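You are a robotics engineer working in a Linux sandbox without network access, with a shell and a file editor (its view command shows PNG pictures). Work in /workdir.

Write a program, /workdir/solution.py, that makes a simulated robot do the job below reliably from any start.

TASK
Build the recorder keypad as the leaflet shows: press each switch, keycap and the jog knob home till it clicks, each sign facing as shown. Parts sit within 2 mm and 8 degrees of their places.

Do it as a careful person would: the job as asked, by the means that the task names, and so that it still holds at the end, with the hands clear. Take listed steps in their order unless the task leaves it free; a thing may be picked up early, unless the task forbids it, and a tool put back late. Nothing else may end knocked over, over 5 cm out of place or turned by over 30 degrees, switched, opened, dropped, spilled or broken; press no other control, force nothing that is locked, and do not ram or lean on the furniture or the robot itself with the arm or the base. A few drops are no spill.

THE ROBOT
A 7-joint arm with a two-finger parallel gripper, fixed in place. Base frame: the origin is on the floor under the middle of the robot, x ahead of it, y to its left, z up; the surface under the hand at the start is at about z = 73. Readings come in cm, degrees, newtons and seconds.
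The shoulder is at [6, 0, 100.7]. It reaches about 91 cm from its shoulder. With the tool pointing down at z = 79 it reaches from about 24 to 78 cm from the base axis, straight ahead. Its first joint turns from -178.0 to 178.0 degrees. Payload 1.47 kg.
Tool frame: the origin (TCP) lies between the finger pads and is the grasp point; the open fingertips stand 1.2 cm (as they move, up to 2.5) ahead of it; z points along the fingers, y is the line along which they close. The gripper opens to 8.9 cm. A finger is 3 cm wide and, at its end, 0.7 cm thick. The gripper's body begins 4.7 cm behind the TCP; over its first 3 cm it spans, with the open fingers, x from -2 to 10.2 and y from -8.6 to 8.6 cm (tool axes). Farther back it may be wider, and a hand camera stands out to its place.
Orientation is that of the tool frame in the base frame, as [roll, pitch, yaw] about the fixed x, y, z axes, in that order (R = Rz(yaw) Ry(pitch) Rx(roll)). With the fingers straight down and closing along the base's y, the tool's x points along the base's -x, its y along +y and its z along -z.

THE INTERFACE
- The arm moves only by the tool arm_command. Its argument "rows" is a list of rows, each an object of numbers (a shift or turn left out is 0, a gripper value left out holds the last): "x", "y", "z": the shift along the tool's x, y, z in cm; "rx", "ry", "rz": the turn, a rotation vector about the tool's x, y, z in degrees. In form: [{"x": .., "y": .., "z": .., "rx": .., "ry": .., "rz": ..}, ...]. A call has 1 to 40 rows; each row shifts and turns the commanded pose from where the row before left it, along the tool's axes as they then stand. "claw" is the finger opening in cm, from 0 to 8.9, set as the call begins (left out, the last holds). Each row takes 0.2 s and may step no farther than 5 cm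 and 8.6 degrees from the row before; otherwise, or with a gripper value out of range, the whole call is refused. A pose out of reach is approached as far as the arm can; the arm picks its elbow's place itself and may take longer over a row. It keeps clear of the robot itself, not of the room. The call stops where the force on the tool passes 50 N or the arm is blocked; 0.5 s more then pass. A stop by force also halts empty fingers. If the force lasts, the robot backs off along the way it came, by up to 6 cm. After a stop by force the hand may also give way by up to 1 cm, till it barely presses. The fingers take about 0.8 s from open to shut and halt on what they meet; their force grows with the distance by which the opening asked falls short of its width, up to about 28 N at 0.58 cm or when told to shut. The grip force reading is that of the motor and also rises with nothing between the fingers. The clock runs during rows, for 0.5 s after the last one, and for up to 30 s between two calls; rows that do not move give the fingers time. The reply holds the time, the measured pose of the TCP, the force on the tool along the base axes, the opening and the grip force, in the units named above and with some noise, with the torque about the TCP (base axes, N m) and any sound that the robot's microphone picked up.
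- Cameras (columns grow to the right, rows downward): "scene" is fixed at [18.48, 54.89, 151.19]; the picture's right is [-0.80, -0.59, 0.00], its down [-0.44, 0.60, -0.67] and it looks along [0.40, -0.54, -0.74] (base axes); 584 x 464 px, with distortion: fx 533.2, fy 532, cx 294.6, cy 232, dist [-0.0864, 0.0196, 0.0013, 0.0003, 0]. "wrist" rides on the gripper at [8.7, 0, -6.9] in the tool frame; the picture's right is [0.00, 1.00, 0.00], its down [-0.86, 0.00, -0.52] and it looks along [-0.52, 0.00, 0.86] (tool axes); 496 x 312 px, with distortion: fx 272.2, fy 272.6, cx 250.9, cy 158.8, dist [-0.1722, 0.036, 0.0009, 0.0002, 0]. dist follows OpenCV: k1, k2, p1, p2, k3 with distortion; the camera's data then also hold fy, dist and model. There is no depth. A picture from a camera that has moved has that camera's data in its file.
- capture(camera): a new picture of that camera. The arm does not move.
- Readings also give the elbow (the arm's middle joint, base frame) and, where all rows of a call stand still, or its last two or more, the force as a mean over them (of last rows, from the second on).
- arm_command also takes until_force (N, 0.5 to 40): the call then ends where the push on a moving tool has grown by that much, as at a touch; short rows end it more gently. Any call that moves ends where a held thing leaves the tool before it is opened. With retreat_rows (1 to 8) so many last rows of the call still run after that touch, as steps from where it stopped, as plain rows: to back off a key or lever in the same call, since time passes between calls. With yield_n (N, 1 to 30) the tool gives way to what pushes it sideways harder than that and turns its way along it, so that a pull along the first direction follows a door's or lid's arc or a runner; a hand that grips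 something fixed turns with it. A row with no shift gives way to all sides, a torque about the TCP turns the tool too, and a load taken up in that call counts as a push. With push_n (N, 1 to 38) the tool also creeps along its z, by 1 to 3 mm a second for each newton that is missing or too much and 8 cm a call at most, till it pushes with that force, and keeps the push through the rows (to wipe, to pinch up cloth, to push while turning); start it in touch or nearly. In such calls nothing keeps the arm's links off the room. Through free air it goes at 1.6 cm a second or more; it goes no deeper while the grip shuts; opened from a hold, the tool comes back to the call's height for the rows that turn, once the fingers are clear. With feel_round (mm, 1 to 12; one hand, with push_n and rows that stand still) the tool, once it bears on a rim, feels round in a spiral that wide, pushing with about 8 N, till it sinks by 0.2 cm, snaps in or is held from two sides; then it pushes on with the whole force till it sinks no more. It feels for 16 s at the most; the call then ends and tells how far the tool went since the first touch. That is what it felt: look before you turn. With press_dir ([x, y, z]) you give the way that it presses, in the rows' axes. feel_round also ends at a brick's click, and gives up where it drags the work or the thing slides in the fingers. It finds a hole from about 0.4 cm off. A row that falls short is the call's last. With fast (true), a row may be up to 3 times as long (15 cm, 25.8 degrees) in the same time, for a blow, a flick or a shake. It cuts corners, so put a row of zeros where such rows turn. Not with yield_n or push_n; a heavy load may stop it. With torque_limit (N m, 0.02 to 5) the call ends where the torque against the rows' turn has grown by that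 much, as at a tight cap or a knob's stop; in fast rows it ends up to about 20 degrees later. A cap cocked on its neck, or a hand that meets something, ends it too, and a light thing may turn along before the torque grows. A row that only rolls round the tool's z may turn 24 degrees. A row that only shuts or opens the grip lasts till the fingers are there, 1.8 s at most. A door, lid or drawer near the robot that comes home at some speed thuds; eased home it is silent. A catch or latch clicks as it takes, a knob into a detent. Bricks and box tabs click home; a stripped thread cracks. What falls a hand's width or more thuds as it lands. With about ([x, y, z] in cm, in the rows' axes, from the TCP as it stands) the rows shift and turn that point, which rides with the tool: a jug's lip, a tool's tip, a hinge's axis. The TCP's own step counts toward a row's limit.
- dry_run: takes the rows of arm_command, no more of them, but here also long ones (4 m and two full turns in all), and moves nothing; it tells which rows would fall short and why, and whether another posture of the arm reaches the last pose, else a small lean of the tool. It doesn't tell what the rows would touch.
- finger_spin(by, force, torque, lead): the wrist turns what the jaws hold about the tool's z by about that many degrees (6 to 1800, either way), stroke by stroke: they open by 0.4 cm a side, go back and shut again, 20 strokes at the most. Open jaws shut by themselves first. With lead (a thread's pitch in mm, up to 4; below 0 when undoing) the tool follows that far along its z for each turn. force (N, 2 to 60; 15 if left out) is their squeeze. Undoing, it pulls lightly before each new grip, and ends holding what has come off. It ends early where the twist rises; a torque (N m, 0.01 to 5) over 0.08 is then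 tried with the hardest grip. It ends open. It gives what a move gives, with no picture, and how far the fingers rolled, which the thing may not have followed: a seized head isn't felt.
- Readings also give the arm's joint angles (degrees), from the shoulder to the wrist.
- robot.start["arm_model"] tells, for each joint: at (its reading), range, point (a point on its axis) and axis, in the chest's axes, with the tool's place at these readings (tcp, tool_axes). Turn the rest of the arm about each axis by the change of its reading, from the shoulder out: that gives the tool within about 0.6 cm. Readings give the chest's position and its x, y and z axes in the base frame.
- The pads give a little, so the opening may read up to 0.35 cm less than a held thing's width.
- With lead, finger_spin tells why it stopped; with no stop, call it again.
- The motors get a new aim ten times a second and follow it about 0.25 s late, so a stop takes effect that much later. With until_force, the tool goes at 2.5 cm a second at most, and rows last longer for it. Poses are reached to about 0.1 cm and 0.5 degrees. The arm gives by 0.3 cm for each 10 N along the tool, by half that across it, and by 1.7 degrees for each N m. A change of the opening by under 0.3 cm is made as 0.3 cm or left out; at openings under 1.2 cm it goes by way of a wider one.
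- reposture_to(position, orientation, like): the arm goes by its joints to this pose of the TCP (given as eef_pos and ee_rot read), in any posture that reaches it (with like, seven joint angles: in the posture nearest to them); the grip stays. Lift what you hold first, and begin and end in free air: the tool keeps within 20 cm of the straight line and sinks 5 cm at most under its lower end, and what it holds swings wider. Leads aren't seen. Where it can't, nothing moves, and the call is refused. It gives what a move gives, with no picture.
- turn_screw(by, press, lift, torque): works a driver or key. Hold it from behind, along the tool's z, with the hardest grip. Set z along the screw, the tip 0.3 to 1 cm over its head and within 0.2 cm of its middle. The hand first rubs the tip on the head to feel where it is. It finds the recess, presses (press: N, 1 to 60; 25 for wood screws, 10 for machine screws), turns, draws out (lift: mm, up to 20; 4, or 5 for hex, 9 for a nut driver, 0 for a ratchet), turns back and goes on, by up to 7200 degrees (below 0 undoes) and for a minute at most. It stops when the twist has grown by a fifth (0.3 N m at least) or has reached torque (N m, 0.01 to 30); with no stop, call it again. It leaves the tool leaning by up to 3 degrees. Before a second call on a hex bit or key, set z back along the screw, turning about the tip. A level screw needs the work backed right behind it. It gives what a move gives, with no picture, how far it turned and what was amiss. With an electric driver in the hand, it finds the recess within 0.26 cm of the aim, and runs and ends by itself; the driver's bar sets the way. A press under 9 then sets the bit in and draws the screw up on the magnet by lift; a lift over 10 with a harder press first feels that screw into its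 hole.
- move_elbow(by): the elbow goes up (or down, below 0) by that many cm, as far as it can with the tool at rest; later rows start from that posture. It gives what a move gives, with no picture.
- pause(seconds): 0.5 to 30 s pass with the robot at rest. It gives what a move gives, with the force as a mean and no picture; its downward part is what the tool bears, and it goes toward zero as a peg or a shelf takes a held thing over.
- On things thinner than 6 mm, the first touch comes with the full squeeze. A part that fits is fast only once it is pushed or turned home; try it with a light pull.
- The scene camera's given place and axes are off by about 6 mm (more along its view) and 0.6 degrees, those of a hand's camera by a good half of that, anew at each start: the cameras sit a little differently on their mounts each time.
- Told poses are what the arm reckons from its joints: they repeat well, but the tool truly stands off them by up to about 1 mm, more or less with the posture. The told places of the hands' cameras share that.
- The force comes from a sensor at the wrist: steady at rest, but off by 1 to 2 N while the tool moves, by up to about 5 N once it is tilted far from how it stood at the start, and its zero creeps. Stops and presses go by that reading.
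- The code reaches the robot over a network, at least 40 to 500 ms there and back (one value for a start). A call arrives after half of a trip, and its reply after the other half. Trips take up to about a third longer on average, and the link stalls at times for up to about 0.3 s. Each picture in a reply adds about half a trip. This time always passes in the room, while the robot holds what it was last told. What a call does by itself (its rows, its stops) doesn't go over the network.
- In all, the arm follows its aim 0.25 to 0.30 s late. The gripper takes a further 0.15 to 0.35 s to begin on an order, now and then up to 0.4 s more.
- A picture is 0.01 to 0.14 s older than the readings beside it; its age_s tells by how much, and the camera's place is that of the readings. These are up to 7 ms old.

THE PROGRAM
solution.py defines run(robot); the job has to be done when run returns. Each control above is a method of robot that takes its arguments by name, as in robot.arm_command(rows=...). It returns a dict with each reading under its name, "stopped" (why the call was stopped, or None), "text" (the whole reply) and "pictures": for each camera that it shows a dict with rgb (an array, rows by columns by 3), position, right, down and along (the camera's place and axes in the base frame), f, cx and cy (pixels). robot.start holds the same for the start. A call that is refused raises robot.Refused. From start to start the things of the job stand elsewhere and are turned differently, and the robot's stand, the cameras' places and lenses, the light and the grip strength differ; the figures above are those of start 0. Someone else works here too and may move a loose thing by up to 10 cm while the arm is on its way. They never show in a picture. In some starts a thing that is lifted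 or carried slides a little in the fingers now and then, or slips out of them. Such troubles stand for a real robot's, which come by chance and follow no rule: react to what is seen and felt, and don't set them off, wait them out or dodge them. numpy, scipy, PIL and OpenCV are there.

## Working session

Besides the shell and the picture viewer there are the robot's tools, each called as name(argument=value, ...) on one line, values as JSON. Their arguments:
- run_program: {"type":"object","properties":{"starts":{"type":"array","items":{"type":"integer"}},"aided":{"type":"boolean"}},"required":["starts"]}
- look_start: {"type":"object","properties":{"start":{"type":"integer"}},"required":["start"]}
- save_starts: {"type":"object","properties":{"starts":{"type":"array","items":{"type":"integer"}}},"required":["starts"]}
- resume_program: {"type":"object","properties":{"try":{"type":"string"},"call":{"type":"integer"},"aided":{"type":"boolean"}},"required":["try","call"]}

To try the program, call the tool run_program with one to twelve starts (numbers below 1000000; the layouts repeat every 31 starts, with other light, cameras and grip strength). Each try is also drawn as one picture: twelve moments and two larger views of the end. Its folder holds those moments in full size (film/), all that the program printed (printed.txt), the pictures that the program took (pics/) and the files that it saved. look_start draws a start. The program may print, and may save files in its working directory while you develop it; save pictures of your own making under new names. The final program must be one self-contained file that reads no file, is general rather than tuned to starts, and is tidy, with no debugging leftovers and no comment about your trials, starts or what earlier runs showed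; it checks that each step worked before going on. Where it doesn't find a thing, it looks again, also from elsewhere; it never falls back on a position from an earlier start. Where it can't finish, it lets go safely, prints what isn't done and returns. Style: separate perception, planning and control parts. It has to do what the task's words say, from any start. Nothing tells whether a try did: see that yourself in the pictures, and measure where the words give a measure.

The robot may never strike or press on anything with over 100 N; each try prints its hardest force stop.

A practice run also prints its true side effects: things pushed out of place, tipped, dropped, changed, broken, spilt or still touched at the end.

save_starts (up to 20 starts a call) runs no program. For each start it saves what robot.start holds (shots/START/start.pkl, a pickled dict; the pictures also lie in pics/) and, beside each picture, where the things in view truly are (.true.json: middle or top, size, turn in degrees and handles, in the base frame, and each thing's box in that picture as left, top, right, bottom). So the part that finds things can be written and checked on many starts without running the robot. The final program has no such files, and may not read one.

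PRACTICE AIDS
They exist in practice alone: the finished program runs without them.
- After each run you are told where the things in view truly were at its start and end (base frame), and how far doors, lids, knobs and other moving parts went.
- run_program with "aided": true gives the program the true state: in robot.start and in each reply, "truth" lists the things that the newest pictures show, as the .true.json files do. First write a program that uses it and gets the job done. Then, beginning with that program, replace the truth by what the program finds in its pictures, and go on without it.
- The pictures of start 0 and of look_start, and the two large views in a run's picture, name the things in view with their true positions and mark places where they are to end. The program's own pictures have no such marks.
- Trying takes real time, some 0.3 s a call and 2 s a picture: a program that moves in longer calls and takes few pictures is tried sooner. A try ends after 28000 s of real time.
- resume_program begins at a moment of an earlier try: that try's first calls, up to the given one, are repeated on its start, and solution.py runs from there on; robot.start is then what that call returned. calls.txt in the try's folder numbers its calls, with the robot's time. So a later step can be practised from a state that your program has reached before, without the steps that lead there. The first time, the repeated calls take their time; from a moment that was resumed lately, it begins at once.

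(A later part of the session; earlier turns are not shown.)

```bash
cd /workdir; ls; ls src dev tmp runs; wc -l src/*
```

```text
dev
pics
runs
shots
solution.py
src
start0
tmp
dev:
base0.py
build.sh
collect.py
data.py
lib.py
mont.py
parts.py
recs.py
replay.py
t_scene.py
tr.sh
trace.py

runs:
003_start22
004_start0
005_start0
006_start0
007_start0
008_start17
008_start19
009_start37
009_start42
009_start43
009_start46
009_start48
009_start52
009_start53
009_start61
010_start0
011_start0
012_start0
013_start0
014_start0
015_start0
016_start0

src:
a_geometry.py
b_picture.py
b_scene.py
c_parts.py
c_search.py
c_world.py
d_kinematics.py
e_room.py
f_grasp.py
g_arm.py
h_job.py

tmp:
exp1.py
exp2.py
exp3.py
leaf.py
leaf2.py
m.png
m1.png
o1
o2
p1.py
p2.py
poses.pkl
s0.png
s1.png
s10.png
s11.png
s2.png
s3.png
s4.png
s5.png
s6.png
s7.png
s8.png
s9.png
scenes.pkl
truth.py
v1.py
v10.py
v11.py
v12.py
v13.py
v14.py
v15.py
v16.py
v17.py
v18.py
v19.py
v2.py
v20.py
v21.py
v22.py
v23.py
v24.py
v3.py
v4.py
v5.py
v6.py
v7.py
v8.py
v9.py
z.py
  213 src/a_geometry.py
  111 src/b_picture.py
  225 src/b_scene.py
  278 src/c_parts.py
  162 src/c_search.py
   53 src/c_world.py
   84 src/d_kinematics.py
  108 src/e_room.py
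  154 src/f_grasp.py
   82 src/g_arm.py
  242 src/h_job.py
 1712 total
```

```bash
cd /workdir; cat src/a_geometry.py src/b_picture.py src/b_scene.py
```

```text
"""Builds the recorder keypad: six switches, six keycaps and the jog knob, in the leaflet's order.

Lengths are in cm, angles in degrees, and poses are 4 x 4 matrices in the base frame.
The file has four parts: geometry, perception, planning and control.
"""
import contextlib
import itertools
from dataclasses import dataclass, field
from functools import cached_property

import cv2
import numpy as np
from scipy import ndimage
from scipy.spatial import KDTree
from scipy.spatial.transform import Rotation

DESK_Z = 73.0
DESK_HALF_WIDTH = 46.0

# Half sizes of the things on the desk.
BOARD_HALF = np.array([32.0, 12.0, 0.4])
HOLDER_HALF = np.array([12.0, 1.7, 0.6])
LEAFLET_HALF = np.array([16.0, 21.0, 2.5])    # up the sheet, across it, and the stand behind it
LEAFLET_SLOPE = 57.0
POCKET_PLACES = [np.array([4.0 * i - 10, 0.0, 0.0]) for i in range(6)]
POCKET_DEPTH = 0.8
BOARD_Z = DESK_Z + 2 * BOARD_HALF[2]

# The case, measured from the middle of its top.
CASE_HALF = np.array([10.5, 4.0, 1.1])
HOLE_HALF = 0.71
KEY_PLACES = [np.array([-8.6 + 2.4 * i, 0.6, 0.0]) for i in range(6)]
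SHAFT_PLACE = np.array([7.65, 0.2, 0.0])

# The leaflet's steps: the switches and then the caps from left to right, and the knob last.
CAPS = ("white", "blue", "black", "green", "yellow", "red")
STEPS = [*zip(["switch"] * 6, KEY_PLACES), *zip(CAPS, KEY_PLACES), ("knob", SHAFT_PLACE)]


@dataclass(frozen=True)
class Fit:
    """How a kind of part is gripped and goes into its place. Heights count from its foot."""
    width: float
    band: tuple      # the heights between which its sides can be gripped
    tip: float       # the height of the fingertips that put it in
    period: int      # it is the same when turned by this much
    home: float      # its foot over the case's top once it has clicked
    loose: float     # how much higher it sits before the click
    entry: float     # how much higher it stands when it misses its seat


FITS = {"switch": Fit(1.56, (0.8, 1.6), 0.97, 90, -0.8, 0.1, 0.46),
        "knob": Fit(4.2, (0.0, 1.5), 0.25, 30, 0.1, 0.1, 1.0),
        **{cap: Fit(1.8, (0.0, 1.1), 0.2, period, 0.8, 0.2, 0.4)
           for cap, period in zip(CAPS, (360, 360, 90, 360, 180, 90))}}

CAMERA_IN_TOOL = np.array([8.7, 0.0, -6.9])
FINGER_HALF_WIDTH = 1.5
TRAVEL_HEIGHT = 6.8    # of the hand's lowest point, over the desk
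TRAVEL_STEP = 3.5
LEAST_ROOM = 0.09
PRESS_FORCES = (9, 14, 18, 22, 26, 30)
ATTEMPTS = 14    # handlings for one step, before it is given up
FINGER_GAPS = ((0.45, 0.0), (0.22, 0.7))    # beside a part as they come down, and what each choice costs

# ======================================================================================
# Geometry
# ======================================================================================

X, Y, Z = np.eye(3)
QUARTERS = (0, 90, 180, 270)


def unit(vector):
    return vector / np.linalg.norm(vector, axis=-1, keepdims=True)


def wrap(angle, period=360.0):
    return (angle + period / 2) % period - period / 2


def turn(rotation_vector):
    return Rotation.from_rotvec(rotation_vector, degrees=True).as_matrix()


def turn_vector(rotation):
    return Rotation.from_matrix(rotation).as_rotvec(degrees=True)


def swing(start, end):
    """The rotation vector of the shortest turn that takes one direction to another."""
    axis = np.cross(start, end)
    sine = np.linalg.norm(axis)
    angle = np.degrees(np.arctan2(sine, start @ end))
    return (axis / sine if sine > 1e-9 else X) * angle


def bearing(vector):
    return np.degrees(np.arctan2(vector[1], vector[0]))


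def tilt_of(pose):
    return np.degrees(np.arccos(np.clip(pose[2, 2], -1, 1)))


def make_pose(rotation=np.eye(3), position=(0, 0, 0)):
    pose = np.eye(4)
    pose[:3, :3], pose[:3, 3] = rotation, position
    return pose


def inverse(pose):
    return make_pose(pose[:3, :3].T, -pose[:3, :3].T @ pose[:3, 3])


def apply(pose, points):
    return np.asarray(points) @ pose[:3, :3].T + pose[:3, 3]


def shifted(pose, shift):
    return make_pose(pose[:3, :3], pose[:3, 3] + shift)


def nudged(pose, twist):
    """The pose moved by a shift (cm) and a turn (radians), both in its own axes."""
    return pose @ make_pose(turn(np.degrees(twist[3:])), twist[:3])


def twist_between(start, end):
    """The inverse of nudged."""
    change = inverse(start) @ end
    return np.r_[change[:3, 3], np.radians(turn_vector(change[:3, :3]))]


def pointing_down(heading, pitch=0.0):
    """Tool axes with the camera's side toward `heading`; a positive pitch raises the camera."""
    return turn(heading * Z) @ np.diag([1.0, -1.0, -1.0]) @ turn(pitch * Y)


def rectangle(half_x, half_y, z=0.0, x=0.0, y=0.0):
    """Corners, counter-clockwise seen from above."""
    return np.array([[x + i * half_x, y + j * half_y, z]
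                     for i, j in ((-1, -1), (1, -1), (1, 1), (-1, 1))])


def disc(radius, z, corners=12):
    angles = np.linspace(0, 2 * np.pi, corners, endpoint=False)
    return np.column_stack([radius * np.cos(angles), radius * np.sin(angles), np.full(corners, z)])


def square(half, z):
    return rectangle(half, half, z)


@dataclass
class Block:
    """A box that the hand has to keep clear of."""
    pose: np.ndarray
    half: np.ndarray

    def distance(self, points):
        excess = np.abs(apply(inverse(self.pose), points)) - self.half
        return np.linalg.norm(np.maximum(excess, 0), axis=-1) + np.minimum(excess.max(axis=-1), 0)

    def corners(self):
        return apply(self.pose, lattice(*np.outer(self.half, [-1, 1])))

    def top_under(self, points):
        """The height of its top under each point; the desk's where a point is not over it."""
        local = apply(inverse(self.pose), points)
        over = np.all(np.abs(local[..., :2]) < self.half[:2], axis=-1)
        return np.where(over, points[..., 2] - local[..., 2] + self.half[2], DESK_Z)


def clearance(points, blocks):
    """The least distance from each set of points (..., n, 3) to the desk and the blocks."""
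    distance = points[..., 2] - DESK_Z
    for block in blocks:
        distance = np.minimum(distance, block.distance(points))
    return distance.min(axis=-1)


def tip_depth(opening):
    """How far the fingertips stand ahead of the TCP; they swing on links of 5.5 cm."""
    return np.sqrt(5.5 ** 2 - ((opening - 1.8) / 2) ** 2) - 3.0


def lattice(*axes):
    return np.array(list(itertools.product(*axes)), float)


def finger_points(opening):
    """Points on the two fingers; z counts from the fingertips."""
    across = np.linspace(-FINGER_HALF_WIDTH, FINGER_HALF_WIDTH, 13)
    rims = across[[0, -1]]
    one = np.vstack([lattice(across, [0, 0.62], [0]),
                     lattice(rims, [0, 0.68], np.arange(-0.25, -1.6, -0.25)),
                     lattice(across[2:-2:2], [0.7], [-0.5, -1.0]),
                     lattice(across[::2], [1.25], [-1.6, -2.4]),
                     lattice(rims, [0, 1.3], [-2.0, -2.5, -3.0, -3.6])]) + opening / 2 * Y
    return np.vstack([one, one * [1, -1, 1]])


def body_points(opening):
    """Points on the knuckles, the body and the camera; z counts from the fingertips."""
    knuckle = opening / 2 + 4.2
    body = np.vstack([lattice([-2, 2], [-knuckle, 0, knuckle], [-4.7, -8]),
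                      lattice([6.5, 10.2], [-3, 0, 3], [-4.9, -9]),
                      lattice([-4.2, 4.2], [-5.5, 0, 5.5], [-9, -14]),
                      lattice([-7.5, 5], [-4.5, 4.5], [-14, -20])]) - tip_depth(opening) * Z
    return np.vstack([body, lattice([-1.9, 1.9], [1.6 - knuckle, knuckle - 1.6], [-4.4])])


# ======================================================================================
# Perception: pictures and colours
# ======================================================================================

BOARD_TONES = np.array([0.44, -0.02, 4.56], np.float32)
WOOD_TONES = np.array([-0.36, 0.07, 4.95], np.float32)


def tones(rgb):
    """Log colour as (blue over red, green over both, brightness)."""
    mix = np.array([[-1, 0, 1], [-0.5, 1, -0.5], [1 / 3, 1 / 3, 1 / 3]], np.float32)
    return np.log(np.asarray(rgb, np.float32) + 8) @ mix.T


def blur(image, sigma):
    return cv2.GaussianBlur(image.astype(np.float32), (0, 0), sigma)


def spread(image, weight, sigma):
    """Smooths an image by its weighted pixels alone, which also fills in the others."""
    weight = weight.astype(np.float32)
    overall = (image * weight[..., None]).sum(axis=(0, 1)) / (weight.sum() + 1e-6)
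    return ((blur(image * weight[..., None], sigma) + 1e-3 * overall)
            / (blur(weight, sigma)[..., None] + 1e-3))


def sample(image, pixels):
    """Image values at (rows, columns, 2) pixel places; zero outside the image."""
    return cv2.remap(image, pixels.astype(np.float32), None, cv2.INTER_LINEAR)


def colour_cast(pictures):
    """The shift in tone that best explains both the board's blue and the desk's brown."""
    seen = np.vstack([tones(blur(picture.rgb, 1.5))[picture.free > 0][::7] for picture in pictures])
    bins = np.linspace(-0.6, 0.6, 121), np.linspace(-0.2, 0.2, 81)
    votes = np.prod([ndimage.gaussian_filter(np.histogram2d(*(seen - surface)[:, :2].T, bins)[0], 2)
                     for surface in (BOARD_TONES, WOOD_TONES)], axis=0)
    best = np.unravel_index(votes.argmax(), votes.shape)
    return np.float32([*(edges[k:k + 2].mean() for edges, k in zip(bins, best)), 0])


@dataclass
class Calibration:
    """How the hand's camera truly sits, relative to where it is told to be, and how it tints."""
    correction: np.ndarray = field(default_factory=make_pose)
    margin: int = 12    # pixels by which the fingers may be off in a picture
    cast: np.ndarray = None


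class Picture:
    """A picture of the hand's camera, with its lens and its place."""

    def __init__(self, data, tool, opening, calibration):
        self.rgb = data["rgb"].astype(np.float32)
        axes = np.column_stack([data["right"], data["down"], data["along"]])
        self.told = make_pose(Rotation.from_matrix(axes).as_matrix(), data["position"])
        self.focal = np.array([data["f"], data.get("fy", data["f"])])
        self.centre = np.array([data["cx"], data["cy"]])
        self.distortion = data.get("dist", np.zeros(5))
        self.tool, self.calibration = tool, calibration
        self.free = self._beside_fingers(opening)

    @property
    def camera(self):
        return self.told @ self.calibration.correction

    def pixels(self, points):
        """Pixel places of points given in the camera's axes."""
        k1, k2, p1, p2, k3 = self.distortion
        x, y = np.moveaxis(points[..., :2] / np.maximum(points[..., 2:], 0.5), -1, 0)
        r2 = x * x + y * y
        capped = np.minimum(r2, 2.5)
        radial = 1 + capped * (k1 + capped * (k2 + capped * k3))
        return np.stack([x * radial + 2 * p1 * x * y + p2 * (r2 + 2 * x * x),
                         y * radial + 2 * p2 * x * y + p1 * (r2 + 2 * y * y)],
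                        axis=-1) * self.focal + self.centre

    def project(self, points):
        return self.pixels(apply(inverse(self.camera), points))

    def outline(self, points):
        return cv2.convexHull(np.round(self.project(points)).astype(np.int32))

    def shows(self, point):
        around = self.project(point + rectangle(0.7, 0.7))
        return sample(self.free, around[None]).min() > 0.99

    def _beside_fingers(self, opening):
        hidden = np.zeros(self.rgb.shape[:2], np.uint8)
        width = [-FINGER_HALF_WIDTH, FINGER_HALF_WIDTH]
        finger = np.vstack([lattice(width, [0, 0.7], [0]), lattice(width, [0, 1.5], [-1.6, -4.6])])
        knuckle = np.vstack([lattice([-1.9, 1.9], [0.2, 1.9], [-3.2]),
                             lattice([-1.9, 1.9], [-0.6, 4.6], [-6.8])])
        for piece, side in itertools.product((finger, knuckle), (1, -1)):
            points = (piece + [0, opening / 2, tip_depth(opening)]) * [1, side, 1]
            cv2.fillConvexPoly(hidden, self.outline(apply(self.tool, points)), 1)
        size = 2 * self.calibration.margin + 1
        return 1 - cv2.dilate(hidden, np.ones((size, size), np.uint8)).astype(np.float32)

    @cached_property
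    def tones(self):
        """Without the colour cast and the broad shadows, for which board and desk are the reference."""
        raw = tones(blur(self.rgb, 0.7)) - self.calibration.cast
        small = raw[::4, ::4]
        offset = small - np.where(small[..., :1] > 0, BOARD_TONES, WOOD_TONES)
        known = (self.free[::4, ::4] > 0) & np.all(np.abs(offset) < (0.16, 0.05, 0.9), axis=-1)
        light = spread(offset, ndimage.binary_erosion(known), 7)
        raw[..., 2] -= cv2.resize(light[..., 2], raw.shape[1::-1])
        return raw


# ======================================================================================
# Perception: the work board, the holder, the leaflet and the case
# ======================================================================================


def rim(corners, spacing):
    """Points along a level outline, each with the direction that leads out of the outline."""
    rows = []
    for start, end in zip(corners, np.roll(corners, -1, axis=0)):
        length = np.linalg.norm(end - start)
        along = (end - start) / length
        for distance in np.linspace(0.4, length - 0.4, max(2, round(length / spacing))):
            rows.append(np.r_[start + distance * along, np.cross(along, Z)])
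    return np.array(rows)


def measure_edges(picture, pose, edges, reach):
    """Finds the rim points that stand out against what lies behind them.

    Gives those points, where they are seen, the direction of search in the picture, and how many
    points were looked for.
    """
    eye = apply(inverse(pose), picture.camera[:3, 3])
    edges = edges[np.sum((eye - edges[:, :3]) * edges[:, 3:], axis=1) < -0.3]
    points, outward = edges[:, :3], edges[:, 3:]
    if not len(points):
        return points, np.zeros((0, 2)), np.zeros((0, 2)), 0
    pixels = picture.project(apply(pose, points))
    along = unit(picture.project(apply(pose, points + 0.05 * np.cross(Z, outward))) - pixels)
    across = along[:, ::-1] * [1, -1]
    steps = np.arange(-reach - 1, reach + 1.1, 0.5)
    lines = pixels[:, None] + steps[:, None] * across[:, None]
    profile = np.mean([sample(picture.rgb, lines + k * along[:, None]) for k in range(-3, 4)], axis=0)
    slope = np.linalg.norm(ndimage.gaussian_filter1d(profile, 1.6, axis=1, order=1), axis=-1)
    peak = 2 + np.argmax((slope * np.exp(-0.5 * (steps / reach) ** 2))[:, 2:-2], axis=1)
    rows = np.arange(len(peak))
    peak += np.argmax([slope[rows, peak + k] for k in (-1, 0, 1)], axis=0) - 1
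    before, top, after = (slope[rows, peak + k] for k in (-1, 0, 1))
    offset = steps[peak] + 0.25 * (after - before) / np.maximum(2 * top - before - after, 1e-6)
    in_view = sample(picture.free, lines).min(axis=1) > 0.99
    good = in_view & (top > 2.5) & (top >= np.maximum(before, after))
    return points[good], (pixels + offset[:, None] * across)[good], across[good], in_view.sum()


def fit_edges(pictures, pose, edges, leeway, reaches=(8, 4, 2.5), calibrate=False):
    """Moves a pose till its edges match the pictures; with `calibrate`, the camera moves too.

    `leeway` tells how far each of the pose's six values may be off. Gives the pose and the
    share of the points in view that match.
    """
    start, calibration = pose, pictures[0].calibration
    leeway = np.r_[leeway, [0.4] * 3, [0.01] * 3] if calibrate else np.asarray(leeway)

    def misfit(change, measured):
        correction = nudged(calibration.correction, change[6:]) if calibrate else calibration.correction
        moved = nudged(pose, change[:6])
        return np.concatenate([
            np.sum((picture.pixels(apply(inverse(picture.told @ correction) @ moved, points)) - seen)
                   * across, axis=1) for picture, (points, seen, across, _) in zip(pictures, measured)])

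    for reach in reaches:
        measured = [measure_edges(picture, pose, edges, reach) for picture in pictures]
        for scale in (reach / 2, reach / 3, reach / 5):
            error = misfit(np.zeros(len(leeway)), measured)
            slopes = np.column_stack([(misfit(step, measured) - error) / 1e-4
                                      for step in 1e-4 * np.eye(len(leeway))])
            weighted = slopes.T / (scale ** 2 + error ** 2)
            gone = twist_between(start, pose)
            if calibrate:
                gone = np.r_[gone, twist_between(np.eye(4), calibration.correction)]
            change = -np.linalg.solve(weighted @ slopes + np.diag(leeway ** -2.0),
                                      weighted @ error + gone / leeway ** 2)
            pose = nudged(pose, change[:6])
            if calibrate:
                calibration.correction = nudged(calibration.correction, change[6:])
    matches = np.sum(np.abs(misfit(np.zeros(len(leeway)), measured)) < 1.0)
    return pose, matches / max(20, sum(count for *_, count in measured))


class Plan:
    """A grid over the desk on which pictures are laid out as if seen from above."""
    CELL = 0.3

    def __init__(self, low=(28.0, -66.0), high=(94.0, 66.0)):
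        self.xy = np.stack(np.meshgrid(*(np.arange(a, b, self.CELL) for a, b in zip(low, high))), axis=-1)

    def points(self, z):
        return np.dstack([self.xy, np.full(self.xy.shape[:2], z)])

    def lay_out(self, pictures, images, z):
        """The mean of one image per picture, on the level z, and the weight of what was seen."""
        total, weights = 0.0, 0.0
        points = self.points(z)
        for picture, image in zip(pictures, images):
            pixels = picture.project(points)
            nearness = (25 / np.linalg.norm(points - picture.camera[:3, 3], axis=-1)) ** 2
            weight = sample(picture.free, pixels) * nearness
            total, weights = total + weight * sample(image.astype(np.float32), pixels), weights + weight
        return (total / (weights + 1e-6)).astype(np.float32), weights

    def find(self, layout, z, pattern, radius, yaws, allowed=True):
        """The pose on the level z at which a pattern (a function of x and y) fits best."""
        steps = np.arange(-round(radius / self.CELL), round(radius / self.CELL) + 1) * self.CELL
        grid = np.stack(np.meshgrid(steps, steps), axis=-1)
        best, found = -np.inf, None
        for yaw in yaws:
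            x, y = np.moveaxis(grid @ turn(yaw * Z)[:2, :2], -1, 0)
            score = cv2.filter2D(layout, -1, pattern(x, y).astype(np.float32), borderType=cv2.BORDER_REPLICATE)
            score = np.where(allowed, score, -np.inf)
            if score.max() > best:
                best = score.max()
                found = make_pose(turn(yaw * Z), self.points(z).reshape(-1, 3)[score.argmax()])
        return found


def slab_pattern(half):
    """Rewards what fills a rectangle and penalises what goes on around it."""
    def pattern(x, y):
        outside = np.maximum(np.abs(x) - half[0], np.abs(y) - half[1])
        inside, around = outside < 0, (outside > 0.3) & (outside < 2.0)
        return inside / inside.sum() - around / around.sum()
    return pattern


def leaflet_pattern(x, y):
    """The sheet's pale foot, with bare desk before and beside it."""
    foot = (x > 0) & (x < 1.2) & (np.abs(y) < LEAFLET_HALF[1])
    bare = (x > -1.2) & (x < 1.2) & (np.abs(y) < LEAFLET_HALF[1] + 4) & ~foot
    return foot * 1.0 - bare


def is_pale(picture):
    return (np.abs(picture.tones[..., 0] - 0.04) < 0.22) & (picture.tones[..., 2] > 4.45)


def is_like(picture, surface):
    """The pixels that have a surface's colour, lit or in shadow."""
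    return np.all(np.abs(picture.tones - surface * (1.1, 1.1, 0.93)) < (0.21, 0.07, 0.8), axis=-1)


def find_board(pictures):
    """The middle of the blue board's top; its x runs along the board and its y away from the robot."""
    plan = Plan()
    blue, seen = plan.lay_out(pictures, [is_like(picture, BOARD_TONES) for picture in pictures], BOARD_Z)
    if blue.sum() * Plan.CELL ** 2 < 1.5 * BOARD_HALF[0] * BOARD_HALF[1]:
        return None

    def pattern(x, y):
        return (np.abs(x) < BOARD_HALF[0]) & (np.abs(y) < BOARD_HALF[1])

    return plan.find(np.where(seen > 0, blue - 0.3, 0), BOARD_Z, pattern, 35, range(-150, -29, 2))


def case_edges(steps_done):
    """The rim of the case and, at each key, that of the hole, the switch or the cap."""
    outlines = [rectangle(CASE_HALF[0] - 0.05, CASE_HALF[1] - 0.02, -0.06)]
    stages = [square(HOLE_HALF, 0)[::-1], square(0.745, 0.8), square(0.86, 1.85)]
    for key, place in enumerate(KEY_PLACES):
        outlines.append(place + stages[(steps_done > key) + (steps_done > key + len(KEY_PLACES))])
    return np.vstack([rim(outline, 0.5) for outline in outlines])


def find_case(pictures, steps_done):
    """The middle of the case's top; its x points to the knob's end."""
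    plan, z = Plan(), BOARD_Z + 2 * CASE_HALF[2]
    layout, _ = plan.lay_out(pictures, map(is_pale, pictures), z)

    def pattern(x, y):
        keys = np.any([np.maximum(np.abs(x - a), np.abs(y - b)) < 0.7 for a, b, _ in KEY_PLACES], axis=0)
        return slab_pattern(CASE_HALF)(x, y) - 0.25 * keys / keys.sum()

    rough = plan.find(layout, z, pattern, 14, range(0, 360, 4))
    pose, share = fit_edges(pictures, rough, case_edges(steps_done), (1, 1, 0.5, 0.04, 0.04, 0.1))
    return pose if share > 0.15 else None


def calibrate(pictures, circuit, case):
    """Finds how the camera sits, from views of the case with the hand turned ever farther.

    Gives the case's pose, or None if the views cannot be made to agree.
    """
    leeway = (1, 1, 0.12, 0.02, 0.02, 0.1)
    for first_reach in (9, 15, 22):
        pictures[0].calibration.correction, pose = np.eye(4), case
        for count in range(1, len(circuit) + 1):
            pose, _ = fit_edges(pictures + circuit[:count], shifted(pose, (case[2, 3] - pose[2, 3]) * Z),
                                case_edges(0), leeway, (first_reach, 7, 3), calibrate=True)
        pose, share = fit_edges(pictures + circuit, pose, case_edges(0), (1, 1, 1, 0.1, 0.1, 0.1),
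                                (6, 4, 2.5, 2.5), calibrate=True)
        if share > 0.68:
            return pose
    return None


class Bench:
    """The things that stay where they are: the board, the switch holder and the leaflet."""

    def __init__(self, pictures):
        plan, level = Plan(), (1, 1, 1e-4, 1e-5, 1e-5, 0.05)
        self.board, _ = fit_edges(pictures, find_board(pictures), rim(rectangle(*BOARD_HALF[:2]), 1), level)
        along, away, _ = np.moveaxis(apply(inverse(self.board), plan.points(DESK_Z)), -1, 0)
        pale = [is_pale(picture) for picture in pictures]

        z = BOARD_Z + 2 * HOLDER_HALF[2]
        rough = plan.find(plan.lay_out(pictures, pale, z)[0], z, slab_pattern(HOLDER_HALF), 15,
                          range(-180, 0, 3), (np.abs(away) < BOARD_HALF[1] + 3) & (np.abs(along) < 20))
        self.holder, _ = fit_edges(pictures, rough, rim(rectangle(*HOLDER_HALF[:2]), 0.7), level, (5, 2.5))

        facing = bearing(self.board[:3, 1])
        rough = plan.find(plan.lay_out(pictures, pale, DESK_Z)[0], DESK_Z, leaflet_pattern, 26,
                          facing + np.arange(-20, 20.1, 0.5),
                          (away > BOARD_HALF[1]) & (away < BOARD_HALF[1] + 14) & (np.abs(along) < 20))
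        foot = lattice([0], np.arange(1 - LEAFLET_HALF[1], LEAFLET_HALF[1] - 1), [0], [1], [0], [0])
        self.leaflet, _ = fit_edges(pictures, rough, foot, (1, 1e-3, 1e-3, 1e-4, 1e-4, 0.05))

    def blocks(self):
        sheet = self.leaflet @ make_pose(turn(-LEAFLET_SLOPE * Y)) @ make_pose(position=LEAFLET_HALF[0] * X)
        return {"board": block_under(self.board, BOARD_HALF), "holder": block_under(self.holder, HOLDER_HALF),
                "leaflet": block_under(sheet, LEAFLET_HALF)}


def block_under(top, half):
    return Block(top @ make_pose(position=-half[2] * Z), half)
```

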